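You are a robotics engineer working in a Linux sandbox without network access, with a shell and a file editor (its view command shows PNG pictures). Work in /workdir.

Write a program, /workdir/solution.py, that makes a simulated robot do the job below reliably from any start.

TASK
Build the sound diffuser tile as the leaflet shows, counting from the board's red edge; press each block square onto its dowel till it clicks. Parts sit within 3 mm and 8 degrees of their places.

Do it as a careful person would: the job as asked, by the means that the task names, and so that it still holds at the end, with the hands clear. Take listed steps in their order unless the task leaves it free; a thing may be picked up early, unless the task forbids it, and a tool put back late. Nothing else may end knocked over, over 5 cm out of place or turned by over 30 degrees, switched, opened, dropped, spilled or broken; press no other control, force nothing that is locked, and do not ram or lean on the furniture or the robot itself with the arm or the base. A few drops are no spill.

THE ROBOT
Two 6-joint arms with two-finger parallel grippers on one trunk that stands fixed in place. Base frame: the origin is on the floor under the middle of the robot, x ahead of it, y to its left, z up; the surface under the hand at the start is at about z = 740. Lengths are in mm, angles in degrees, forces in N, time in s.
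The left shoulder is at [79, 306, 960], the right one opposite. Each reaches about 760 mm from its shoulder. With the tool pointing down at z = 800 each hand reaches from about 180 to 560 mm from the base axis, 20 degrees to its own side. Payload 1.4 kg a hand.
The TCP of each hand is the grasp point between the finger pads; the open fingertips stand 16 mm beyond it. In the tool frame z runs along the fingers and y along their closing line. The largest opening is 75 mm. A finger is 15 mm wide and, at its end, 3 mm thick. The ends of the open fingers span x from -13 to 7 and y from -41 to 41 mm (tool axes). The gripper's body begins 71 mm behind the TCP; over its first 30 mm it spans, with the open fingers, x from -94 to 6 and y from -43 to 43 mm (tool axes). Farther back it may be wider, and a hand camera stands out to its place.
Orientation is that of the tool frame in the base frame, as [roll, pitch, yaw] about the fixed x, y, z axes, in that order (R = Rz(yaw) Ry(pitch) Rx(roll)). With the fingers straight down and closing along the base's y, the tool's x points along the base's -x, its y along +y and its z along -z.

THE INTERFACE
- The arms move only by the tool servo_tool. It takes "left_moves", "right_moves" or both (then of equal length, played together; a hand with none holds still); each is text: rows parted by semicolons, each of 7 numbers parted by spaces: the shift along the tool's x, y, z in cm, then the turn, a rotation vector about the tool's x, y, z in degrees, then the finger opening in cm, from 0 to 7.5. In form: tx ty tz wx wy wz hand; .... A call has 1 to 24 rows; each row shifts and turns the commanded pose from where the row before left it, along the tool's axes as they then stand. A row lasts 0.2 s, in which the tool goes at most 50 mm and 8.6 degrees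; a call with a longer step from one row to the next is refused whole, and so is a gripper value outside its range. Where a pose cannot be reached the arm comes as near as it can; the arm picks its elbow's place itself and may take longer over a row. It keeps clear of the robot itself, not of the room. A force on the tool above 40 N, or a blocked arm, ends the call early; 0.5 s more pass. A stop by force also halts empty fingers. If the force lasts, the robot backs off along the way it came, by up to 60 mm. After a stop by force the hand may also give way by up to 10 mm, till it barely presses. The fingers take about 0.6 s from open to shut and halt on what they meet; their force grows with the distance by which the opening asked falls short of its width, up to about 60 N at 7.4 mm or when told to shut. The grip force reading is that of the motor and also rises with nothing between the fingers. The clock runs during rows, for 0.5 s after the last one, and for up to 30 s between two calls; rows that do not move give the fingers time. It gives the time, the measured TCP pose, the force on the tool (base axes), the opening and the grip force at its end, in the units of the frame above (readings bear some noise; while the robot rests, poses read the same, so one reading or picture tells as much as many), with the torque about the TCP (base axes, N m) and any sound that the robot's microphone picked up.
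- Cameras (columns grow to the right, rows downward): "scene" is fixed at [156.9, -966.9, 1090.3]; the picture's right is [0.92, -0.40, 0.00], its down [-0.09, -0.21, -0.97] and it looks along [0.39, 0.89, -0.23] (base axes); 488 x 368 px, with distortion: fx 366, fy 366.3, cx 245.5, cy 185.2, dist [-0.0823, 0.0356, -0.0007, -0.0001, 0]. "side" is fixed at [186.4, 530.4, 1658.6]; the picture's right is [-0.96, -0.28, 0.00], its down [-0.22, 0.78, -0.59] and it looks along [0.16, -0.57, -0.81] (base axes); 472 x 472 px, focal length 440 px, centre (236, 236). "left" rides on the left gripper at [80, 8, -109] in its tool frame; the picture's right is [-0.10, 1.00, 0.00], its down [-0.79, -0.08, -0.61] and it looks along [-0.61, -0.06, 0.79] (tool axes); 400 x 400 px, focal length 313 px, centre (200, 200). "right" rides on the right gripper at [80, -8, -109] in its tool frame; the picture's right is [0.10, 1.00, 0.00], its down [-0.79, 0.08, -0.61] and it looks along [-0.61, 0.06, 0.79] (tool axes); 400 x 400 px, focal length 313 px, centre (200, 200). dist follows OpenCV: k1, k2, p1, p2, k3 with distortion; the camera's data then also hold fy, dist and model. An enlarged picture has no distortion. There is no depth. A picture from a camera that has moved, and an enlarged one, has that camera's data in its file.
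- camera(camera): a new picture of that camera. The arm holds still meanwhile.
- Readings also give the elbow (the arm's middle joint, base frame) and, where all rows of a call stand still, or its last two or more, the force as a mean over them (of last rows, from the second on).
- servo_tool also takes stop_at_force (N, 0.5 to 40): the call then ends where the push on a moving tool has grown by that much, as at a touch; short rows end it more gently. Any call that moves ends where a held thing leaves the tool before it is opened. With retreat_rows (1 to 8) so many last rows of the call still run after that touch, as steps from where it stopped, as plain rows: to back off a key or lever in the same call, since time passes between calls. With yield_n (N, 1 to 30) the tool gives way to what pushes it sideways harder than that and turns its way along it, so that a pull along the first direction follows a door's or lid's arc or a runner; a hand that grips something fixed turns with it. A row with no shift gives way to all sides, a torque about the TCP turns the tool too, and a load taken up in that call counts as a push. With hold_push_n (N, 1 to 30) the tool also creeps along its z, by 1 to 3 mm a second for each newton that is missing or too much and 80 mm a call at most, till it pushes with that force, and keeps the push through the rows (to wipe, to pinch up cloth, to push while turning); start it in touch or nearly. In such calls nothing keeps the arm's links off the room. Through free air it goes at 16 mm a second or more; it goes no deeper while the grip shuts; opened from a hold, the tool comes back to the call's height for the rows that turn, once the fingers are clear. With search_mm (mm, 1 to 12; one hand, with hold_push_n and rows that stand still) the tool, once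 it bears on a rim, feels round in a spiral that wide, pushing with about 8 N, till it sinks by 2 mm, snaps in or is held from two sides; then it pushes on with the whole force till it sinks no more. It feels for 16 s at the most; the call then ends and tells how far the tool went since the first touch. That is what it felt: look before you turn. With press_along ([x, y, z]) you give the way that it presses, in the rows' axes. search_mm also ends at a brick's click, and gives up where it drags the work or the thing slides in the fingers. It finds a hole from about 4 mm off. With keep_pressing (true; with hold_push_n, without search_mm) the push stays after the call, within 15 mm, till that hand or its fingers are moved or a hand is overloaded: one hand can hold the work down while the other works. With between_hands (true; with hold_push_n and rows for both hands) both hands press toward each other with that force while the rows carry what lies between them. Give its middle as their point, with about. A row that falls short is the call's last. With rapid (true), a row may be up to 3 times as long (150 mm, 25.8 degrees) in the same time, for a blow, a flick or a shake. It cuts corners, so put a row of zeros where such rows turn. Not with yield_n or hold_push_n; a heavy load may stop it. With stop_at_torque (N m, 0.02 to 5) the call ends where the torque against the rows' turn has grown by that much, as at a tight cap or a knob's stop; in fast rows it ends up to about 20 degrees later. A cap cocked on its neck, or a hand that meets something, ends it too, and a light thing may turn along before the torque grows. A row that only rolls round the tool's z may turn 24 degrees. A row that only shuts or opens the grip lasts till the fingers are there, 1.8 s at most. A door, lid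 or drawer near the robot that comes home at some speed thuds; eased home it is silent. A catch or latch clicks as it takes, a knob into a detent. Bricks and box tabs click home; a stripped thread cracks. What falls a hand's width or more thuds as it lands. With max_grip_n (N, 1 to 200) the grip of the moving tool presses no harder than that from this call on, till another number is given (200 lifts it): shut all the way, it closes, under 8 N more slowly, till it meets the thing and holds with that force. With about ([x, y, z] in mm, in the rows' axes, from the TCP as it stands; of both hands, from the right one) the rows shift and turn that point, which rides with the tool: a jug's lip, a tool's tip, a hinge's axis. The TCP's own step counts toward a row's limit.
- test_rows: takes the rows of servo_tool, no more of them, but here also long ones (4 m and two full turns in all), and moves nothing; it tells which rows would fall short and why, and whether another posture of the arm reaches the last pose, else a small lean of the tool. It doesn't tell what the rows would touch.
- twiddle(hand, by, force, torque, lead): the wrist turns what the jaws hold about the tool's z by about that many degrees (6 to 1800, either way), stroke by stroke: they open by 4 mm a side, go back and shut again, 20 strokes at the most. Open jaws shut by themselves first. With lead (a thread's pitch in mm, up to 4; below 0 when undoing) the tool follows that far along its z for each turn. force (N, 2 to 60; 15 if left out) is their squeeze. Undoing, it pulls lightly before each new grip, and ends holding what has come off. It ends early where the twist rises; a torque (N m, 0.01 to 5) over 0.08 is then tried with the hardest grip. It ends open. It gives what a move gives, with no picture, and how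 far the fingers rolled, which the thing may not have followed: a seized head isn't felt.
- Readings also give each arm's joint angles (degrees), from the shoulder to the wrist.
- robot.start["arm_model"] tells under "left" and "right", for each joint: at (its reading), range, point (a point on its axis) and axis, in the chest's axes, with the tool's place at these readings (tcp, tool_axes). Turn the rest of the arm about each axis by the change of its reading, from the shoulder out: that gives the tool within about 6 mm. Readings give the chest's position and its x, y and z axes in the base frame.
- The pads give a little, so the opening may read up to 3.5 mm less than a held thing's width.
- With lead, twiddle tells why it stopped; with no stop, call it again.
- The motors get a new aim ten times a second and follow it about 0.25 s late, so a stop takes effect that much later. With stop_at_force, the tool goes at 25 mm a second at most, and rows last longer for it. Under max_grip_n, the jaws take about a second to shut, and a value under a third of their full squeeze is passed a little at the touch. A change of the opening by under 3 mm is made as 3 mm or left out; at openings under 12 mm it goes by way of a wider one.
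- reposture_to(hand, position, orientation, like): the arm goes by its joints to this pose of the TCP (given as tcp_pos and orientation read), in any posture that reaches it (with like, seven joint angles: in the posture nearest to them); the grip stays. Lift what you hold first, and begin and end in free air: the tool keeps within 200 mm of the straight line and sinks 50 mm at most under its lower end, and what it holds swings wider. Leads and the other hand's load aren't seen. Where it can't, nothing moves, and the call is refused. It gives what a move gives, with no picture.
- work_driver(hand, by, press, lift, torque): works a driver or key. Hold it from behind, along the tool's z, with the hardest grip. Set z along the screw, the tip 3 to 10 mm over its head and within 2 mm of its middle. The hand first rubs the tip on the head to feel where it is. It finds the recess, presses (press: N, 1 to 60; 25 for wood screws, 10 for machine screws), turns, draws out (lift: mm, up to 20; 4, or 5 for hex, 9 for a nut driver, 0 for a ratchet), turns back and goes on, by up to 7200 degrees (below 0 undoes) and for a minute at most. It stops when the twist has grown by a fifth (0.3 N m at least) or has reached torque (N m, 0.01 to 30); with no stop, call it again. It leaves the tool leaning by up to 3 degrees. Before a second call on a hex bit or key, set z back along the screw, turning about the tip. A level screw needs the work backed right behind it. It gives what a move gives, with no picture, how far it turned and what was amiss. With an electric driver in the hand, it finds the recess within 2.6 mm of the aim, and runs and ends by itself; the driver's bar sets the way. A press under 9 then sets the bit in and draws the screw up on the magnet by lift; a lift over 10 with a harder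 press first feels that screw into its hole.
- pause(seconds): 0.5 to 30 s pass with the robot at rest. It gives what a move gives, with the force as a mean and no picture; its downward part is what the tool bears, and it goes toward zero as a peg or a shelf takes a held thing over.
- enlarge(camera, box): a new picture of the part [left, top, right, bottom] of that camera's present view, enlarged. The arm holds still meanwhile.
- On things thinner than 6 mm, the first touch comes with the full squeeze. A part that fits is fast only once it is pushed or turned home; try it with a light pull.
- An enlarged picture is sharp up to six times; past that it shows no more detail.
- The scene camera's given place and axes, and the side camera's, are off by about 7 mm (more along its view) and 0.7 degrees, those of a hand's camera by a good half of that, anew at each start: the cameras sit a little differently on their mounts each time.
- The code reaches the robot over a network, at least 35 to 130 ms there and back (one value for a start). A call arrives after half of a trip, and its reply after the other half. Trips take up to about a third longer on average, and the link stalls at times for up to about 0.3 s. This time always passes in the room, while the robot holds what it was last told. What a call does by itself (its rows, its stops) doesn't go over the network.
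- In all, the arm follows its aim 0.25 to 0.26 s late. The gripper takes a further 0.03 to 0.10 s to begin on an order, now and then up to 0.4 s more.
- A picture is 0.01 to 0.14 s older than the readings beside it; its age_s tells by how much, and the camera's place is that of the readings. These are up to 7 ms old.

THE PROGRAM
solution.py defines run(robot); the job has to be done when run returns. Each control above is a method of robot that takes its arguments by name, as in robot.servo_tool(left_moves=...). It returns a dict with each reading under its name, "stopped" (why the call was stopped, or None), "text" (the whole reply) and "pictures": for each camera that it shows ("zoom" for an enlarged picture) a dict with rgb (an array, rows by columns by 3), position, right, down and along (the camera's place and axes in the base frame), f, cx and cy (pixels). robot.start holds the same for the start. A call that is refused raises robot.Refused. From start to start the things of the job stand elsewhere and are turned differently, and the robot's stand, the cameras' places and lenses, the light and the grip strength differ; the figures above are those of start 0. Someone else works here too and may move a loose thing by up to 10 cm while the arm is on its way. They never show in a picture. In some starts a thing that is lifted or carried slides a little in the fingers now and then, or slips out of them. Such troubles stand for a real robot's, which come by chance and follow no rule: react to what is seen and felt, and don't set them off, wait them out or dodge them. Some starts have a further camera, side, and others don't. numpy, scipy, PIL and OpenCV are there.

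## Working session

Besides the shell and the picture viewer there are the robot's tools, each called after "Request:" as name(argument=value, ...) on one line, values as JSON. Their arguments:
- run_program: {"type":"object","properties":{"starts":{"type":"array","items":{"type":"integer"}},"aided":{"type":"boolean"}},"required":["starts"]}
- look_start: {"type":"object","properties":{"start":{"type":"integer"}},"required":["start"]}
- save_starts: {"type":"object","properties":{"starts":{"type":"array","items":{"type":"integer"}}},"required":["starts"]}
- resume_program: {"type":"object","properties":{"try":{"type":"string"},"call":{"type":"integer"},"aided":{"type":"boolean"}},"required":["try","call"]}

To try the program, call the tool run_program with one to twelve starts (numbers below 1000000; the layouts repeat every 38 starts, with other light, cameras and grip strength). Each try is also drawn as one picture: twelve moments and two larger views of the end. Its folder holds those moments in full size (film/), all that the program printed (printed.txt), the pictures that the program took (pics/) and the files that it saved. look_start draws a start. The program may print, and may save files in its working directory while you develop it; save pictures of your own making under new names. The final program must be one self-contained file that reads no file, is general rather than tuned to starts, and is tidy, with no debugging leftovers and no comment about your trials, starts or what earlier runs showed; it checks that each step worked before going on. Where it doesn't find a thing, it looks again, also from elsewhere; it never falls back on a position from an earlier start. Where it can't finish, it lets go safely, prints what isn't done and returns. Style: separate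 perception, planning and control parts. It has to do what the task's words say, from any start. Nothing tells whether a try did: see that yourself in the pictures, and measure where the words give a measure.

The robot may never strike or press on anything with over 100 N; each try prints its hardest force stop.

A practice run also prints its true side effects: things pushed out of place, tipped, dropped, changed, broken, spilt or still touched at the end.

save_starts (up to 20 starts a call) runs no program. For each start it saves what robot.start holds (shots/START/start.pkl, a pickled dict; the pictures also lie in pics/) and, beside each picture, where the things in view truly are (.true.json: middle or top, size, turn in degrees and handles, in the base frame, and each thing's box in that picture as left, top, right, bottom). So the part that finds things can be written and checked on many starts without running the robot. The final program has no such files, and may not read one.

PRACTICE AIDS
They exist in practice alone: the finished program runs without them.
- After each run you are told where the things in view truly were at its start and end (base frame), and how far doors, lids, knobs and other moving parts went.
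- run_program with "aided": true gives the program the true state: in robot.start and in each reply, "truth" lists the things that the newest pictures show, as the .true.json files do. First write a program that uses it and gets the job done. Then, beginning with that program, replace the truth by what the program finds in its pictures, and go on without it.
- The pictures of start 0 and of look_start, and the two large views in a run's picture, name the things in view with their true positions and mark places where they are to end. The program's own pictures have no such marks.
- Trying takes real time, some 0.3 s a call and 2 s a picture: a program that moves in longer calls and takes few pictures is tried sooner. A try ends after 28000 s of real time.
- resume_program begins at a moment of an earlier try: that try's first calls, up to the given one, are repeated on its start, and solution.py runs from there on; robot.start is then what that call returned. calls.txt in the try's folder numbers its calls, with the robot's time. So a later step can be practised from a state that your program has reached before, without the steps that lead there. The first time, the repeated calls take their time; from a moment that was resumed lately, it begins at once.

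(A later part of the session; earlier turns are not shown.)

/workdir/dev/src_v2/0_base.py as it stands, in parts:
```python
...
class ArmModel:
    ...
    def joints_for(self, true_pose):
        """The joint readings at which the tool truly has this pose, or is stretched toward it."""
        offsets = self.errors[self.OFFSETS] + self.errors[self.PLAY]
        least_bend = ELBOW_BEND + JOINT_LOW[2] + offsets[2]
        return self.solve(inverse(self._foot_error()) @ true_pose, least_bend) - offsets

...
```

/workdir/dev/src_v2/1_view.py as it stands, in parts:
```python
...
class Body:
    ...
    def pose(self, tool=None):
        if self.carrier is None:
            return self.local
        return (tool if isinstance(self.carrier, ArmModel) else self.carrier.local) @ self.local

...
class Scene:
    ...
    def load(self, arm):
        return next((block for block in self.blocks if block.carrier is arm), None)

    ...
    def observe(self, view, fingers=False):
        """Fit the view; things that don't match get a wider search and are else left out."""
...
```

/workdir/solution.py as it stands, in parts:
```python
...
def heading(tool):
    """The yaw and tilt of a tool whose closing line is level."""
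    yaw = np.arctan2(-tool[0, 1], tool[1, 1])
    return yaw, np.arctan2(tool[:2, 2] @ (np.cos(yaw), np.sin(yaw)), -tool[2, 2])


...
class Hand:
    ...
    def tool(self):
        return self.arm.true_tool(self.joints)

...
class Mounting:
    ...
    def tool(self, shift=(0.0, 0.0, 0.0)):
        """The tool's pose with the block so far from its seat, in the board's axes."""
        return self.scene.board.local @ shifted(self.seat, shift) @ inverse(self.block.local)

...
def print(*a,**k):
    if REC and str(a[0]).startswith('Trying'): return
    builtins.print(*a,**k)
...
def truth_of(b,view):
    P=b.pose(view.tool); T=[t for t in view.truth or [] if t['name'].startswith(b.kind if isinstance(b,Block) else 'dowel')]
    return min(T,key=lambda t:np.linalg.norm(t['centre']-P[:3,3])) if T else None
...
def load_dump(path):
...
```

Request:
run_program(starts=[12345,23456,34567,45678,56789,67890,178901,289012,390123,401234,512345,623456], aided=true)

```text
start 12345: the program ran to its end; ended at 959 s after 526 calls; force stops 0; side effects: none; picture: runs/040_start12345/film.png
truly, at the start (base frame, mm): dowel board middle [470.0, -119.0, 756.0], turned -88.0 degrees; purple block middle [324.0, -43.0, 780.0], turned -149.0 degrees; beige block middle [348.0, -261.0, 755.0], turned 88.0 degrees; grey block middle [378.0, -461.0, 792.0], turned 21.0 degrees; orange block middle [303.0, -433.0, 767.0], turned 99.0 degrees; beige block middle [384.0, -370.0, 755.0], turned 130.0 degrees; grey block middle [305.0, 126.0, 792.0], turned -150.0 degrees; orange block middle [490.0, 139.0, 767.0], turned 131.0 degrees; purple block middle [446.0, -316.0, 780.0], turned 91.0 degrees; orange block middle [406.0, 63.0, 767.0], turned -95.0 degrees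; purple block middle [477.0, 54.0, 780.0], turned -145.0 degrees; beige block middle [292.0, -329.0, 755.0], turned 88.0 degrees; grey block middle [524.0, -407.0, 792.0], turned -128.0 degrees; orange block middle [535.0, -315.0, 767.0], turned 137.0 degrees; beige block middle [375.0, 123.0, 755.0], turned 107.0 degrees; grey block middle [613.0, 142.0, 792.0], turned 147.0 degrees
truly, at the end (base frame, mm): dowel board middle [470.0, -119.0, 756.0], turned -88.0 degrees; purple block middle [451.0, -140.0, 800.0], turned -88.0 degrees; beige block middle [529.0, -97.0, 775.0], turned 92.0 degrees; grey block middle [489.0, -98.0, 813.0], turned 2.0 degrees; orange block middle [409.0, -102.0, 788.0], turned -88.0 degrees; beige block middle [453.0, -180.0, 775.0], turned -178.0 degrees; grey block middle [413.0, -182.0, 813.0], turned 92.0 degrees; orange block middle [448.0, -60.0, 788.0], turned 92.0 degrees; purple block middle [493.0, -178.0, 800.0], turned -178.0 degrees; orange block middle [533.0, -177.0, 788.0], turned 2.0 degrees; purple block middle [527.0, -57.0, 800.0], turned -178.0 degrees; beige block middle [487.0, -58.0, 775.0], turned 92.0 degrees; grey block middle [531.0, -137.0, 813.0], turned -177.0 degrees; orange block middle [491.0, -138.0, 788.0], turned -178.0 degrees; beige block middle [411.0, -142.0, 775.0], turned 92.0 degrees; grey block middle [408.0, -62.0, 813.0], turned -178.0 degrees
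The tile is built: every block clicked onto its dowel.

start 23456: the program ran to its end; ended at 964 s after 513 calls; force stops 0; side effects: none; picture: runs/040_start23456/film.png
truly, at the start (base frame, mm): dowel board middle [465.0, -40.0, 756.0], turned -90.0 degrees; purple block middle [405.0, 193.0, 780.0], turned 99.0 degrees; beige block middle [427.0, 255.0, 755.0], turned -25.0 degrees; grey block middle [458.0, -316.0, 792.0], turned -124.0 degrees; orange block middle [317.0, -300.0, 767.0], turned -40.0 degrees; beige block middle [522.0, -229.0, 755.0], turned 24.0 degrees; grey block middle [330.0, 263.0, 792.0], turned -136.0 degrees; orange block middle [338.0, 179.0, 767.0], turned -50.0 degrees; purple block middle [545.0, -303.0, 780.0], turned -144.0 degrees; orange block middle [314.0, -137.0, 767.0], turned -43.0 degrees; purple block middle [320.0, -3.0, 780.0], turned 25.0 degrees; beige block middle [387.0, -306.0, 755.0], turned -4.0 degrees; grey block middle [408.0, -226.0, 792.0], turned -6.0 degrees; orange block middle [346.0, -228.0, 767.0], turned -112.0 degrees; beige block middle [408.0, 123.0, 755.0], turned 18.0 degrees; grey block middle [533.0, 192.0, 792.0], turned 142.0 degrees
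truly, at the end (base frame, mm): dowel board middle [464.0, -40.0, 756.0], turned -90.0 degrees; purple block middle [524.0, 19.0, 800.0], turned 180.0 degrees; beige block middle [484.0, 19.0, 775.0], turned 180.0 degrees; grey block middle [524.0, -61.0, 813.0], turned 180.0 degrees; orange block middle [484.0, -61.0, 788.0], turned 89.0 degrees; beige block middle [524.0, -21.0, 775.0], turned 89.0 degrees; grey block middle [404.0, 20.0, 813.0], turned 89.0 degrees; orange block middle [404.0, -20.0, 788.0], turned -91.0 degrees; purple block middle [483.0, -101.0, 800.0], turned 179.0 degrees; orange block middle [523.0, -101.0, 788.0], turned 0.0 degrees; purple block middle [444.0, -60.0, 800.0], turned 0.0 degrees; beige block middle [443.0, -100.0, 775.0], turned -1.0 degrees; grey block middle [403.0, -100.0, 813.0], turned 91.0 degrees; orange block middle [444.0, 20.0, 788.0], turned -91.0 degrees; beige block middle [404.0, -60.0, 775.0], turned 90.0 degrees; grey block middle [484.0, -21.0, 813.0], turned 89.0 degrees
The tile is built: every block clicked onto its dowel.

start 34567: the program ran to its end; ended at 1095 s after 568 calls; force stops 0; side effects: none; picture: runs/040_start34567/film.png
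truly, at the start (base frame, mm): dowel board middle [521.0, 52.0, 756.0], turned -91.0 degrees; purple block middle [631.0, 340.0, 780.0], turned 93.0 degrees; beige block middle [395.0, 242.0, 755.0], turned -75.0 degrees; grey block middle [580.0, -212.0, 792.0], turned -104.0 degrees; orange block middle [528.0, -128.0, 767.0], turned 131.0 degrees; beige block middle [362.0, 144.0, 755.0], turned -154.0 degrees; grey block middle [442.0, 322.0, 792.0], turned 156.0 degrees; orange block middle [353.0, 324.0, 767.0], turned 123.0 degrees; purple block middle [427.0, -137.0, 780.0], turned 97.0 degrees; orange block middle [516.0, 332.0, 767.0], turned 105.0 degrees; purple block middle [602.0, 213.0, 780.0], turned -8.0 degrees; beige block middle [352.0, -3.0, 755.0], turned -25.0 degrees; grey block middle [599.0, -128.0, 792.0], turned -6.0 degrees; orange block middle [480.0, -207.0, 767.0], turned -38.0 degrees; beige block middle [461.0, 226.0, 755.0], turned -3.0 degrees; grey block middle [537.0, 242.0, 792.0], turned -7.0 degrees
truly, at the end (base frame, mm): dowel board middle [517.0, 54.0, 756.0], turned -90.0 degrees; purple block middle [577.0, 113.0, 800.0], turned 90.0 degrees; beige block middle [577.0, 73.0, 775.0], turned 0.0 degrees; grey block middle [457.0, -6.0, 813.0], turned 0.0 degrees; orange block middle [457.0, 74.0, 788.0], turned -90.0 degrees; beige block middle [497.0, -6.0, 775.0], turned 90.0 degrees; grey block middle [537.0, 74.0, 813.0], turned 179.0 degrees; orange block middle [577.0, -7.0, 788.0], turned 90.0 degrees; purple block middle [537.0, -6.0, 800.0], turned 89.0 degrees; orange block middle [497.0, 114.0, 788.0], turned 90.0 degrees; purple block middle [497.0, 34.0, 800.0], turned 0.0 degrees; beige block middle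 [537.0, 114.0, 775.0], turned 180.0 degrees; grey block middle [457.0, 114.0, 813.0], turned 89.0 degrees; orange block middle [537.0, 34.0, 788.0], turned -91.0 degrees; beige block middle [457.0, 34.0, 775.0], turned -90.0 degrees; grey block middle [577.0, 33.0, 813.0], turned 3.0 degrees
The tile is built: every block clicked onto its dowel.

start 45678: the program ran to its end; ended at 1098 s after 569 calls; force stops 0; side effects: none; picture: runs/040_start45678/film.png
truly, at the start (base frame, mm): dowel board middle [415.0, -40.0, 756.0], turned -90.0 degrees; purple block middle [317.0, 214.0, 780.0], turned -138.0 degrees; beige block middle [337.0, 116.0, 755.0], turned 113.0 degrees; grey block middle [349.0, -205.0, 792.0], turned 112.0 degrees; orange block middle [265.0, -235.0, 767.0], turned 134.0 degrees; beige block middle [325.0, -322.0, 755.0], turned 134.0 degrees; grey block middle [384.0, 232.0, 792.0], turned -92.0 degrees; orange block middle [446.0, 123.0, 767.0], turned -41.0 degrees; purple block middle [244.0, -341.0, 780.0], turned 28.0 degrees; orange block middle [476.0, 235.0, 767.0], turned -4.0 degrees; purple block middle [244.0, -47.0, 780.0], turned 39.0 degrees; beige block middle [483.0, -216.0, 755.0], turned -31.0 degrees; grey block middle [393.0, -270.0, 792.0], turned 109.0 degrees; orange block middle [269.0, 64.0, 767.0], turned -45.0 degrees; beige block middle [265.0, 287.0, 755.0], turned -134.0 degrees; grey block middle [548.0, 212.0, 792.0], turned 139.0 degrees
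truly, at the end (base frame, mm): dowel board middle [414.0, -40.0, 756.0], turned -90.0 degrees; purple block middle [394.0, -60.0, 800.0], turned -180.0 degrees; beige block middle [434.0, 20.0, 775.0], turned 180.0 degrees; grey block middle [474.0, -60.0, 813.0], turned 90.0 degrees; orange block middle [434.0, -60.0, 788.0], turned -90.0 degrees; beige block middle [394.0, -100.0, 775.0], turned 90.0 degrees; grey block middle [354.0, -100.0, 813.0], turned 179.0 degrees; orange block middle [394.0, 20.0, 788.0], turned -90.0 degrees; purple block middle [434.0, -100.0, 800.0], turned 0.0 degrees; orange block middle [354.0, -20.0, 788.0], turned 179.0 degrees; purple block middle [474.0, 20.0, 800.0], turned 1.0 degrees; beige block middle [474.0, -20.0, 775.0], turned 0.0 degrees; grey block middle [434.0, -20.0, 813.0], turned 89.0 degrees; orange block middle [474.0, -100.0, 788.0], turned -90.0 degrees; beige block middle [354.0, -60.0, 775.0], turned -90.0 degrees; grey block middle [354.0, 20.0, 813.0], turned 92.0 degrees
The tile is built: every block clicked onto its dowel.

start 56789: the program ran to its end; ended at 1005 s after 523 calls; force stops 0; side effects: none; picture: runs/040_start56789/film.png
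truly, at the start (base frame, mm): dowel board middle [468.0, 11.0, 756.0], turned -88.0 degrees; purple block middle [314.0, 22.0, 780.0], turned 90.0 degrees; beige block middle [559.0, 277.0, 755.0], turned -57.0 degrees; grey block middle [485.0, -171.0, 792.0], turned -121.0 degrees; orange block middle [408.0, -169.0, 767.0], turned 124.0 degrees; beige block middle [385.0, -272.0, 755.0], turned 175.0 degrees; grey block middle [455.0, 231.0, 792.0], turned -119.0 degrees; orange block middle [509.0, 164.0, 767.0], turned 116.0 degrees; purple block middle [531.0, -320.0, 780.0], turned 170.0 degrees; orange block middle [385.0, 219.0, 767.0], turned 48.0 degrees; purple block middle [660.0, 281.0, 780.0], turned -47.0 degrees; beige block middle [319.0, -254.0, 755.0], turned -95.0 degrees; grey block middle [463.0, -237.0, 792.0], turned -114.0 degrees; orange block middle [315.0, -44.0, 767.0], turned 142.0 degrees; beige block middle [315.0, 129.0, 755.0], turned -20.0 degrees; grey block middle [347.0, 288.0, 792.0], turned 0.0 degrees
truly, at the end (base frame, mm): dowel board middle [457.0, 14.0, 756.0], turned -89.0 degrees; purple block middle [516.0, 75.0, 800.0], turned 90.0 degrees; beige block middle [517.0, 35.0, 775.0], turned 1.0 degrees; grey block middle [517.0, -5.0, 813.0], turned -177.0 degrees; orange block middle [518.0, -45.0, 788.0], turned -178.0 degrees; beige block middle [397.0, -7.0, 775.0], turned 1.0 degrees; grey block middle [477.0, 34.0, 813.0], turned 90.0 degrees; orange block middle [477.0, -6.0, 788.0], turned 90.0 degrees; purple block middle [478.0, -46.0, 800.0], turned -180.0 degrees; orange block middle [397.0, 33.0, 788.0], turned 90.0 degrees; purple block middle [437.0, -6.0, 800.0], turned 2.0 degrees; beige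 block middle [476.0, 74.0, 775.0], turned -180.0 degrees; grey block middle [396.0, 73.0, 813.0], turned -179.0 degrees; orange block middle [436.0, 74.0, 788.0], turned -89.0 degrees; beige block middle [438.0, -46.0, 775.0], turned 1.0 degrees; grey block middle [398.0, -47.0, 813.0], turned -89.0 degrees
The tile is built: every block clicked onto its dowel.

start 67890: the program ran to its end; ended at 1340 s after 682 calls; force stops 0; side effects: none; picture: runs/040_start67890/film.png
truly, at the start (base frame, mm): dowel board middle [518.0, -135.0, 756.0], turned -91.0 degrees; purple block middle [368.0, -74.0, 780.0], turned 62.0 degrees; beige block middle [620.0, 103.0, 755.0], turned -32.0 degrees; grey block middle [480.0, -365.0, 792.0], turned -96.0 degrees; orange block middle [579.0, -447.0, 767.0], turned -136.0 degrees; beige block middle [512.0, 33.0, 755.0], turned -13.0 degrees; grey block middle [536.0, 112.0, 792.0], turned 81.0 degrees; orange block middle [705.0, 179.0, 767.0], turned -128.0 degrees; purple block middle [421.0, -302.0, 780.0], turned -30.0 degrees; orange block middle [534.0, -303.0, 767.0], turned -24.0 degrees; purple block middle [414.0, 100.0, 780.0], turned -7.0 degrees; beige block middle [610.0, -299.0, 755.0], turned 123.0 degrees; grey block middle [563.0, -363.0, 792.0], turned -89.0 degrees; orange block middle [361.0, -398.0, 767.0], turned -66.0 degrees; beige block middle [369.0, -159.0, 755.0], turned 92.0 degrees; grey block middle [393.0, 39.0, 792.0], turned 174.0 degrees
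truly, at the end (base frame, mm): dowel board middle [518.0, -135.0, 756.0], turned -90.0 degrees; purple block middle [537.0, -195.0, 800.0], turned -1.0 degrees; beige block middle [458.0, -155.0, 775.0], turned 89.0 degrees; grey block middle [458.0, -75.0, 813.0], turned -1.0 degrees; orange block middle [498.0, -75.0, 788.0], turned -91.0 degrees; beige block middle [538.0, -75.0, 775.0], turned 89.0 degrees; grey block middle [457.0, -195.0, 813.0], turned -180.0 degrees; orange block middle [458.0, -115.0, 788.0], turned 89.0 degrees; purple block middle [578.0, -76.0, 800.0], turned 0.0 degrees; orange block middle [577.0, -196.0, 788.0], turned -91.0 degrees; purple block middle [498.0, -155.0, 800.0], turned -91.0 degrees; beige block middle [497.0, -195.0, 775.0], turned 89.0 degrees; grey block middle [538.0, -115.0, 813.0], turned -91.0 degrees; orange block middle [538.0, -155.0, 788.0], turned 89.0 degrees; beige block middle [578.0, -116.0, 775.0], turned -92.0 degrees; grey block middle [578.0, -156.0, 813.0], turned 90.0 degrees
The tile is built: every block clicked onto its dowel.

start 178901: the program ran to its end; ended at 1150 s after 588 calls; force stops 0; side effects: none; picture: runs/040_start178901/film.png
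truly, at the start (base frame, mm): dowel board middle [376.0, -43.0, 756.0], turned -88.0 degrees; purple block middle [441.0, 196.0, 780.0], turned -166.0 degrees; beige block middle [206.0, 184.0, 755.0], turned -75.0 degrees; grey block middle [551.0, -216.0, 792.0], turned -60.0 degrees; orange block middle [221.0, -280.0, 767.0], turned 80.0 degrees; beige block middle [413.0, -331.0, 755.0], turned 47.0 degrees; grey block middle [316.0, 101.0, 792.0], turned -99.0 degrees; orange block middle [237.0, 246.0, 767.0], turned 104.0 degrees; purple block middle [243.0, -213.0, 780.0], turned -41.0 degrees; orange block middle [298.0, 171.0, 767.0], turned 148.0 degrees; purple block middle [429.0, 111.0, 780.0], turned 17.0 degrees; beige block middle [301.0, -324.0, 755.0], turned 98.0 degrees; grey block middle [483.0, -310.0, 792.0], turned 49.0 degrees; orange block middle [195.0, 80.0, 767.0], turned -8.0 degrees; beige block middle [422.0, -219.0, 755.0], turned 99.0 degrees; grey block middle [316.0, 266.0, 792.0], turned -168.0 degrees
truly, at the end (base frame, mm): dowel board middle [376.0, -44.0, 756.0], turned -87.0 degrees; purple block middle [357.0, -65.0, 800.0], turned -177.0 degrees; beige block middle [317.0, -67.0, 775.0], turned -88.0 degrees; grey block middle [319.0, -107.0, 813.0], turned 3.0 degrees; orange block middle [315.0, -27.0, 788.0], turned 92.0 degrees; beige block middle [359.0, -105.0, 775.0], turned 93.0 degrees; grey block middle [313.0, 13.0, 813.0], turned -87.0 degrees; orange block middle [439.0, -101.0, 788.0], turned -87.0 degrees; purple block middle [399.0, -103.0, 800.0], turned 3.0 degrees; orange block middle [397.0, -63.0, 788.0], turned -178.0 degrees; purple block middle [433.0, 19.0, 800.0], turned -87.0 degrees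; beige block middle [393.0, 17.0, 775.0], turned 92.0 degrees; grey block middle [437.0, -61.0, 813.0], turned 3.0 degrees; orange block middle [353.0, 15.0, 788.0], turned 3.0 degrees; beige block middle [435.0, -21.0, 775.0], turned -177.0 degrees; grey block middle [395.0, -23.0, 813.0], turned -88.0 degrees
The tile is built: every block clicked onto its dowel.

start 289012: the program ran to its end; ended at 1129 s after 574 calls; force stops 0; side effects: none; picture: runs/040_start289012/film.png
truly, at the start (base frame, mm): dowel board middle [518.0, -135.0, 756.0], turned -91.0 degrees; purple block middle [368.0, -74.0, 780.0], turned 62.0 degrees; beige block middle [620.0, 103.0, 755.0], turned -32.0 degrees; grey block middle [480.0, -365.0, 792.0], turned -96.0 degrees; orange block middle [579.0, -447.0, 767.0], turned -136.0 degrees; beige block middle [512.0, 33.0, 755.0], turned -13.0 degrees; grey block middle [536.0, 112.0, 792.0], turned 81.0 degrees; orange block middle [705.0, 179.0, 767.0], turned -128.0 degrees; purple block middle [421.0, -302.0, 780.0], turned -30.0 degrees; orange block middle [534.0, -303.0, 767.0], turned -24.0 degrees; purple block middle [414.0, 100.0, 780.0], turned -7.0 degrees; beige block middle [610.0, -299.0, 755.0], turned 123.0 degrees; grey block middle [563.0, -363.0, 792.0], turned -89.0 degrees; orange block middle [361.0, -398.0, 767.0], turned -66.0 degrees; beige block middle [369.0, -159.0, 755.0], turned 92.0 degrees; grey block middle [393.0, 39.0, 792.0], turned 174.0 degrees
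truly, at the end (base frame, mm): dowel board middle [517.0, -135.0, 756.0], turned -90.0 degrees; purple block middle [577.0, -75.0, 800.0], turned -1.0 degrees; beige block middle [457.0, -155.0, 775.0], turned -1.0 degrees; grey block middle [457.0, -75.0, 813.0], turned 0.0 degrees; orange block middle [497.0, -75.0, 788.0], turned -90.0 degrees; beige block middle [537.0, -75.0, 775.0], turned -91.0 degrees; grey block middle [457.0, -195.0, 813.0], turned -180.0 degrees; orange block middle [457.0, -115.0, 788.0], turned 89.0 degrees; purple block middle [497.0, -155.0, 800.0], turned -90.0 degrees; orange block middle [577.0, -195.0, 788.0], turned -91.0 degrees; purple block middle [537.0, -195.0, 800.0], turned 0.0 degrees; beige block middle [497.0, -195.0, 775.0], turned 89.0 degrees; grey block middle [537.0, -115.0, 813.0], turned -90.0 degrees; orange block middle [537.0, -155.0, 788.0], turned 0.0 degrees; beige block middle [577.0, -115.0, 775.0], turned -1.0 degrees; grey block middle [577.0, -155.0, 813.0], turned -180.0 degrees
The tile is built: every block clicked onto its dowel.

start 390123: the program ran to its end; ended at 1060 s after 544 calls; force stops 0; side effects: none; picture: runs/040_start390123/film.png
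truly, at the start (base frame, mm): dowel board middle [465.0, -140.0, 756.0], turned -90.0 degrees; purple block middle [608.0, 127.0, 780.0], turned 16.0 degrees; beige block middle [355.0, 18.0, 755.0], turned 96.0 degrees; grey block middle [321.0, -158.0, 792.0], turned -17.0 degrees; orange block middle [405.0, -429.0, 767.0], turned 144.0 degrees; beige block middle [313.0, -278.0, 755.0], turned -1.0 degrees; grey block middle [525.0, 106.0, 792.0], turned -106.0 degrees; orange block middle [457.0, 129.0, 767.0], turned -31.0 degrees; purple block middle [355.0, -356.0, 780.0], turned -163.0 degrees; orange block middle [321.0, 85.0, 767.0], turned -61.0 degrees; purple block middle [317.0, 184.0, 780.0], turned 72.0 degrees; beige block middle [437.0, -322.0, 755.0], turned -112.0 degrees; grey block middle [634.0, -429.0, 792.0], turned 11.0 degrees; orange block middle [547.0, -389.0, 767.0], turned -167.0 degrees; beige block middle [528.0, 27.0, 755.0], turned -36.0 degrees; grey block middle [454.0, 37.0, 792.0], turned -151.0 degrees
truly, at the end (base frame, mm): dowel board middle [465.0, -141.0, 756.0], turned -90.0 degrees; purple block middle [445.0, -161.0, 800.0], turned -91.0 degrees; beige block middle [445.0, -201.0, 775.0], turned 90.0 degrees; grey block middle [525.0, -160.0, 813.0], turned -89.0 degrees; orange block middle [525.0, -200.0, 788.0], turned -90.0 degrees; beige block middle [485.0, -81.0, 775.0], turned 0.0 degrees; grey block middle [405.0, -81.0, 813.0], turned 180.0 degrees; orange block middle [405.0, -121.0, 788.0], turned -91.0 degrees; purple block middle [485.0, -201.0, 800.0], turned -180.0 degrees; orange block middle [485.0, -161.0, 788.0], turned 0.0 degrees; purple block middle [525.0, -80.0, 800.0], turned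 90.0 degrees; beige block middle [525.0, -120.0, 775.0], turned -90.0 degrees; grey block middle [405.0, -201.0, 813.0], turned 90.0 degrees; orange block middle [445.0, -81.0, 788.0], turned -90.0 degrees; beige block middle [405.0, -161.0, 775.0], turned 0.0 degrees; grey block middle [485.0, -121.0, 813.0], turned -91.0 degrees
The tile is built: every block clicked onto its dowel.

start 401234: the program ran to its end; ended at 974 s after 519 calls; force stops 0; side effects: none; picture: runs/040_start401234/film.png
truly, at the start (base frame, mm): dowel board middle [447.0, 51.0, 756.0], turned -89.0 degrees; purple block middle [301.0, 206.0, 780.0], turned 14.0 degrees; beige block middle [367.0, 270.0, 755.0], turned 44.0 degrees; grey block middle [433.0, -217.0, 792.0], turned -170.0 degrees; orange block middle [420.0, -126.0, 767.0], turned 158.0 degrees; beige block middle [529.0, -92.0, 755.0], turned -165.0 degrees; grey block middle [533.0, 288.0, 792.0], turned -38.0 degrees; orange block middle [448.0, 315.0, 767.0], turned 62.0 degrees; purple block middle [342.0, -138.0, 780.0], turned 129.0 degrees; orange block middle [381.0, 343.0, 767.0], turned -8.0 degrees; purple block middle [556.0, 360.0, 780.0], turned 2.0 degrees; beige block middle [297.0, -19.0, 755.0], turned 52.0 degrees; grey block middle [560.0, -210.0, 792.0], turned -30.0 degrees; orange block middle [299.0, 62.0, 767.0], turned 64.0 degrees; beige block middle [449.0, 207.0, 755.0], turned -46.0 degrees; grey block middle [664.0, 363.0, 792.0], turned 109.0 degrees
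truly, at the end (base frame, mm): dowel board middle [447.0, 52.0, 756.0], turned -88.0 degrees; purple block middle [505.0, 114.0, 800.0], turned -87.0 degrees; beige block middle [465.0, 112.0, 775.0], turned -178.0 degrees; grey block middle [388.0, -10.0, 813.0], turned -179.0 degrees; orange block middle [467.0, 32.0, 788.0], turned -179.0 degrees; beige block middle [428.0, -9.0, 775.0], turned -89.0 degrees; grey block middle [507.0, 34.0, 813.0], turned -88.0 degrees; orange block middle [386.0, 70.0, 788.0], turned -89.0 degrees; purple block middle [427.0, 31.0, 800.0], turned 91.0 degrees; orange block middle [425.0, 111.0, 788.0], turned 2.0 degrees; purple block middle [468.0, -8.0, 800.0], turned -89.0 degrees; beige block middle [506.0, 74.0, 775.0], turned -179.0 degrees; grey block middle [385.0, 110.0, 813.0], turned -88.0 degrees; orange block middle [508.0, -6.0, 788.0], turned 2.0 degrees; beige block middle [387.0, 30.0, 775.0], turned -89.0 degrees; grey block middle [466.0, 72.0, 813.0], turned 2.0 degrees
The tile is built: every block clicked onto its dowel.

start 512345: the program ran to its end; ended at 990 s after 512 calls; force stops 0; side effects: none; picture: runs/040_start512345/film.png
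truly, at the start (base frame, mm): dowel board middle [420.0, -64.0, 756.0], turned -85.0 degrees; purple block middle [386.0, 244.0, 780.0], turned 87.0 degrees; beige block middle [259.0, 61.0, 755.0], turned 139.0 degrees; grey block middle [266.0, -104.0, 792.0], turned -133.0 degrees; orange block middle [387.0, -329.0, 767.0], turned 178.0 degrees; beige block middle [473.0, -218.0, 755.0], turned -33.0 degrees; grey block middle [493.0, 175.0, 792.0], turned -151.0 degrees; orange block middle [339.0, 167.0, 767.0], turned -150.0 degrees; purple block middle [267.0, -178.0, 780.0], turned 19.0 degrees; orange block middle [489.0, 269.0, 767.0], turned 48.0 degrees; purple block middle [422.0, 113.0, 780.0], turned 84.0 degrees; beige block middle [463.0, -309.0, 755.0], turned 155.0 degrees; grey block middle [383.0, -259.0, 792.0], turned -132.0 degrees; orange block middle [576.0, -320.0, 767.0], turned 172.0 degrees; beige block middle [261.0, -3.0, 755.0], turned 89.0 degrees; grey block middle [582.0, 246.0, 792.0], turned 164.0 degrees
truly, at the end (base frame, mm): dowel board middle [419.0, -65.0, 756.0], turned -85.0 degrees; purple block middle [473.0, 1.0, 800.0], turned 95.0 degrees; beige block middle [434.0, -3.0, 775.0], turned -175.0 degrees; grey block middle [437.0, -43.0, 813.0], turned -85.0 degrees; orange block middle [485.0, -119.0, 788.0], turned 6.0 degrees; beige block middle [477.0, -39.0, 775.0], turned 6.0 degrees; grey block middle [354.0, -11.0, 813.0], turned -175.0 degrees; orange block middle [394.0, -7.0, 788.0], turned -84.0 degrees; purple block middle [445.0, -123.0, 800.0], turned 96.0 degrees; orange block middle [358.0, -51.0, 788.0], turned -85.0 degrees; purple block middle [401.0, -87.0, 800.0], turned 95.0 degrees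; beige block middle [405.0, -126.0, 775.0], turned 95.0 degrees; grey block middle [481.0, -79.0, 813.0], turned -174.0 degrees; orange block middle [441.0, -83.0, 788.0], turned -84.0 degrees; beige block middle [362.0, -90.0, 775.0], turned 95.0 degrees; grey block middle [365.0, -130.0, 813.0], turned 95.0 degrees
The tile is built: every block clicked onto its dowel.

start 623456: the program ran to its end; ended at 1103 s after 555 calls; force stops 0; side effects: none; picture: runs/040_start623456/film.png
truly, at the start (base frame, mm): dowel board middle [469.0, -60.0, 756.0], turned -84.0 degrees; purple block middle [375.0, 97.0, 780.0], turned -33.0 degrees; beige block middle [304.0, 16.0, 755.0], turned 138.0 degrees; grey block middle [340.0, -365.0, 792.0], turned 71.0 degrees; orange block middle [313.0, -199.0, 767.0], turned -125.0 degrees; beige block middle [464.0, -297.0, 755.0], turned -70.0 degrees; grey block middle [396.0, 190.0, 792.0], turned -171.0 degrees; orange block middle [335.0, 168.0, 767.0], turned -100.0 degrees; purple block middle [543.0, -233.0, 780.0], turned 87.0 degrees; orange block middle [490.0, 250.0, 767.0], turned -43.0 degrees; purple block middle [528.0, 169.0, 780.0], turned 0.0 degrees; beige block middle [316.0, -88.0, 755.0], turned -120.0 degrees; grey block middle [418.0, -221.0, 792.0], turned -18.0 degrees; orange block middle [395.0, -293.0, 767.0], turned 116.0 degrees; beige block middle [463.0, 111.0, 755.0], turned -86.0 degrees; grey block middle [718.0, 226.0, 792.0], turned 99.0 degrees
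truly, at the end (base frame, mm): dowel board middle [469.0, -61.0, 756.0], turned -84.0 degrees; purple block middle [451.0, -83.0, 800.0], turned 96.0 degrees; beige block middle [483.0, 1.0, 775.0], turned -174.0 degrees; grey block middle [487.0, -39.0, 813.0], turned -175.0 degrees; orange block middle [534.0, -115.0, 788.0], turned -84.0 degrees; beige block middle [455.0, -123.0, 775.0], turned -85.0 degrees; grey block middle [403.0, -7.0, 813.0], turned 95.0 degrees; orange block middle [407.0, -47.0, 788.0], turned -175.0 degrees; purple block middle [495.0, -119.0, 800.0], turned -175.0 degrees; orange block middle [443.0, -3.0, 788.0], turned 6.0 degrees; purple block middle [522.0, 5.0, 800.0], turned 96.0 degrees; beige block middle [526.0, -35.0, 775.0], turned -175.0 degrees; grey block middle [530.0, -75.0, 813.0], turned -85.0 degrees; orange block middle [491.0, -79.0, 788.0], turned -84.0 degrees; beige block middle [411.0, -87.0, 775.0], turned -85.0 degrees; grey block middle [415.0, -127.0, 813.0], turned 96.0 degrees
The tile is built: every block clicked onto its dowel.
```

```bash
cd /workdir; for r in runs/040_*; do echo "== $r $(grep -c 'pressed.*False' $r/log.txt)"; grep -E "SETBACK|NOTE" $r/log.txt | cut -c1-120 | head -5; done
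```

```text
== runs/040_start12345 0
== runs/040_start178901 0
== runs/040_start23456 0
== runs/040_start289012 0
== runs/040_start34567 0
NOTE retake 38 115
SETBACK 257.7 119 the beige block isn't where it was
== runs/040_start390123 0
== runs/040_start401234 0
SETBACK 184.0 90 the beige block isn't where it was
== runs/040_start45678 0
SETBACK 307.7 161 the beige block isn't where it was
== runs/040_start512345 0
== runs/040_start56789 0
NOTE retake 95 370
== runs/040_start623456 0
== runs/040_start67890 0
NOTE settle 6 [-4.4 -1.   0.6]
SETBACK 291.0 134 the right hand doesn't come to its aim
NOTE aside beige block [ 368.6 -193.7  776.3]
SETBACK 390.2 181 the beige block isn't where it was
```

```bash
cd /workdir && grep -vE "^(board|guess)" runs/040_start56789/log.txt | grep -E -B9 -A5 "MOVED.*board" | grep -v "MOVED.*block" | cut -c1-150 | head -48; echo ------; grep -vE "^(board|guess)" runs/040_start67890/log.txt | grep -E -B7 -A22 "NOTE settle" | cut -c1-150
```

```text
   settle 1 [-0.  -0.3 -0.6] [ 0.5 -1.3  3.3]
   gate [ 2.2 -2.2 55. ] [ 1.6 -0.4 -7.1]
   sight [ 1.4  0.4 36.6] tile 270 0.96
   settle 1 [1.  0.3 0.4] [ 0.  -0.8  3.3]
   gate [-2.2  1.2 30. ] [-0.3 -0.5 -7.1]
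   sight [ 0.7  2.5 20.1] tile 270 1.00
   settle 1 [ 0.6  0.6 -0.5] [-0.4 -1.9  2.9]
   thread 4.0 [ 0.9 -0.1  9.1]
   thread 10.0 [0.2 0.2 6.7]
MOVED 367 700.4 dowel board [457.0, 14.0, 762.0] -89.0 3
NOTE retake 95 370
   see 96 call 370 weak Board  [468.6  11.6 750. ] 8208 0.92 28 0.54 ([458.0, 13.0, 762.0], 3)
   see 96 call 370 weak purple (0, 0) [526.5  73.5 800. ] 4050 0.84 28 0.21 ([518.0, 74.0, 805.0], 3)
   see 96 call 370 weak orange (3, 1) [408.1  29.6 787.5] 18378 0.95 73 0.15 ([399.0, 32.0, 797.0], 3)
   see 96 call 370 weak orange (2, 0) [446.5  71.1 787.5] 5472 0.99 32 0.38 ([438.0, 72.0, 796.0], 3)
   see 96 call 370 weak beige (3, 2) [409.4 -10.5 775. ] 10962 1.00 44 0.30 ([399.0, -8.0, 784.0], 3)
   sight [-10.3   4.8   7. ] tile 278 0.38
MOVED 371 709.2 dowel board [457.0, 14.0, 756.0] -89.0 0
------
   settle 0 [ 0.9 -1.1 -0.1] [-0.5  0.5  0.1]
   settle 0 [-0.4  1.5  1.4] [-0.3  0.  -0.4]
   destination tile 331 0.95
load 136 26 [-0.7  0.2  1.6 -0.6  0.1 -0.2]
SLID 29 124 [ 0.4 -0.9 -2.2] [ 3.2 -0.1 -0.3]
   sight [-2.7  1.5 38.3] tile 260 0.92
   sight [-6.4 -2.8 11.8] tile 287 0.92
NOTE settle 6 [-4.4 -1.   0.6]
SETBACK 291.0 134 the right hand doesn't come to its aim
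   destination tile 318 0.93
NOTE aside beige block [ 368.6 -193.7  776.3]
   settle 0 [-0.7  0.6  0.5] [ 0.2 -0.2 -0.2]
hole beige block 15.0 0.94 1.04 0.98 138
hole beige block 15.0 0.86 1.11 0.97 125
hole beige block 15.0 0.85 1.06 1.01 138
hole beige block 15.0 0.94 1.04 0.97 132
TRANSFER 318.1 151 beige block [ 371.7 -191. ] right [90.2 22. ] (0, 1) [-0.7 22. ]
hole beige block 15.0 0.71 1.12 0.97 153
   settle 0 [1.2 1.2 1.7] [-0.4 -0.3 -0.5]
hole beige block 15.0 0.69 1.02 0.98 97
   settle 0 [1.5 0.7 1.9] [-0.8 -0.5 -1.1]
   settle 0 [-1.6  0.5 -0.5] [-0.3 -0.7 -0.9]
   destination tile 341 0.94
   sight [-3.2  2.3 72.9] tile 265 0.92
   sight [-0.5 -0.5 16.4] tile 272 0.92
   settle 0 [-0.5 -0.5 -1.6] [0.2 0.2 0.5]
   thread 4.0 [-0.6  0.9 -0.1]
   pressed 21.0 True [1.7, -0.1, 19.6] [-0.3  1.  -0.5]
   HOME
TRANSFER 369.0 171 beige block [513.1  28.8] right [77.8 28. ] (1, 0) [89.2 28. ]
```

```bash
cd /workdir && grep -n "DOWEL_HEIGHT" src/0_base.py src/1_view.py | head -2; grep -vE "^(board|guess)" runs/040_start56789/log.txt | awk '/^TRANSFER 6[6-9]/{p=1} p' | grep -vE "MOVED|   see" | cut -c1-150 | head -30; python3 - <<'E'
import sys,glob; sys.path.insert(0,'/workdir')
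from solution import *
for k in (93,94,95,96,97,98):
    sc,v=load_dump(glob.glob('/workdir/runs/040_start56789/dump/%03d*'%k)[0]); b=sc.load(v.arm)
    if b:
        sc.observe(v); t=truth_of(b,v); P=b.pose(v.tool); print(k,P[:3,3],t['centre'],t['yaw'],t['tilt'],np.degrees(P[:2,2]),'tool',v.tool[:3,3],np.degrees(heading(v.tool)),v.arm.side,np.degrees(v.arm.joints_for(v.tool)))
E
python3 dev/show.py 040_start56789 94 95 96 97; cat runs/03[4-9]_*/log.txt runs/040_*/log.txt | grep -E -A1 "thread 10" | grep -v "^--" | cut -c1-60 | paste - - | head -30
```

```text
src/0_base.py:21:DOWEL_RADIUS, DOWEL_HEIGHT = 4.0, 12.0
src/1_view.py:241:        heights = DOWEL_HEIGHT * np.array([1, 1, 0.5, 0, 0, 0, 0.5, 1])
93 [451.2  -8.  836.7] [449.0, -10.0, 837.0] 1.0 4 [ 0.3 -0.1] tool [448.3  -8.  856.8] [ 1. 36.] left [-44.1  36.   -1.4 -63.6  24.2  41.6]
94 [450.8  -5.7 820.3] [449.0, -8.0, 821.0] 2.0 4 [0.6 0.1] tool [447.8  -5.9 840.4] [ 2.3 36. ] left [-44.3  37.6  -0.3 -65.5  24.9  42.8]
95 [441.   -5.3 807.4] [440.0, -8.0, 807.0] 3.0 3 [ 2.5 -1.1] tool [438.4  -6.  826.7] [ 2.8 34.2] left [-44.9  39.1  -0.3 -64.4  25.   44.3]
96 [441.   -5.2 807.2] [440.0, -8.0, 807.0] 3.0 3 [ 2.4 -1.1] tool [438.5  -6.  826.6] [ 2.8 34.2] left [-44.9  39.1  -0.3 -64.4  25.   44.3]
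   thread 10.0 [-2.6 -1.2  8.4]	   sight [-1.1 -0.7 18.2] tile 282 0.93
   thread 10.0 [-2.4 -0.9 -0.8]	   pressed 21.0 True [0.8, 1.2, 19.6] [-0.4  0.2 -0.4]
   thread 10.0 [ 0.3 -2.7 10.3]	   sight [ 0.6  0.  20.5] tile 356 0.88
   thread 10.0 [-2.3 -1.5  9.4]	   sight [-0.4 -1.1 18.4] tile 393 0.96
   thread 10.0 [-0.3 -1.3  9.4]	   sight [ 0.5  0.2 19. ] tile 277 0.94
   thread 10.0 [-1.7 -0.9 10.1]	   sight [-0.3  0.3 16.4] tile 308 0.87
   thread 10.0 [-1.3 -2.6  9.9]	   sight [-0.  -1.2 17.8] tile 306 0.90
   thread 10.0 [-1.2 -3.8 10.4]	   sight [ 1.5  0.3 18. ] tile 286 0.88
   thread 10.0 [-0.7 -0.5 10.2]	   sight [ 0.5 -1.2 16.9] tile 363 0.93
   thread 10.0 [-0.9 -0.8  9.5]	   sight [ 0.5 -0.  18.3] tile 415 0.91
   thread 10.0 [-1.8 -0.7  9.3]	   sight [-0.7 -2.4 17.5] tile 413 0.93
   thread 10.0 [-1.5 -1.5  9.4]	   sight [ 2.9  0.6 18.2] tile 404 0.91
   thread 10.0 [-3.7 -1.3  8.8]	   sight [-1.6  2.2 20. ] tile 252 0.93
   thread 10.0 [-1.8 -0.5  9. ]	   sight [-0.6 -2.  15.4] tile 282 0.93
   thread 10.0 [-2.9 -3.2  8.7]	   sight [ 1.4  0.4 19.3] tile 256 0.93
   thread 10.0 [-2.8 -1.6 10. ]	   sight [-1.3 -1.1 15.6] tile 319 0.89
   thread 10.0 [-0.7 -1.   9.6]	   sight [ 1.1 -2.5 18.1] tile 334 0.90
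   thread 10.0 [-1.6 -2.5  9.6]	   sight [ 1.5  0.2 17.4] tile 326 0.90
   thread 10.0 [-1.1 -1.   8.8]	   sight [ 1.3 -0.5 20.8] tile 287 0.94
   thread 10.0 [-1.8 -3.9  8.4]	   sight [ 1.  -3.6 19.5] tile 287 0.94
   thread 10.0 [-0.8 -2.5  9.1]	   sight [ 1.3 -0.3 17.4] tile 282 0.94
   thread 10.0 [-1.7 -0.7 -0. ]	   pressed 21.0 True [-0.6, 0.3, 22.7] [-0.8  0.1 -0.4]
   thread 10.0 [-1.4 -1.3  7.8]	   sight [ 1.9 -1.2 19.6] tile 227 0.93
   thread 10.0 [-0.6 -2.   8.7]	   sight [ 0.5 -1.4 18.8] tile 406 0.94
   thread 10.0 [-1.  -1.3  8.6]	   see 92 call 350 weak beige (1, 0) [479.8 -26.9 775. ] 131
   thread 10.0 [-3.2  3.6  9.3]	   sight [ 0.  -0.4 18.2] tile 265 0.94
   thread 10.0 [-4.2 -2.2  9.9]	   sight [-2.9  0.3 15.5] tile 321 0.95
   thread 10.0 [-2.8 -1.8  8.9]	   sight [-1.  -1.7 16.8] tile 307 0.87
   thread 10.0 [-2.8 -2.5  9.5]	   sight [-0.  -1.4 16. ] tile 301 0.88
   thread 10.0 [-1.8 -1.5  9.5]	   sight [-0.3 -2.2 16.6] tile 195 0.98
```

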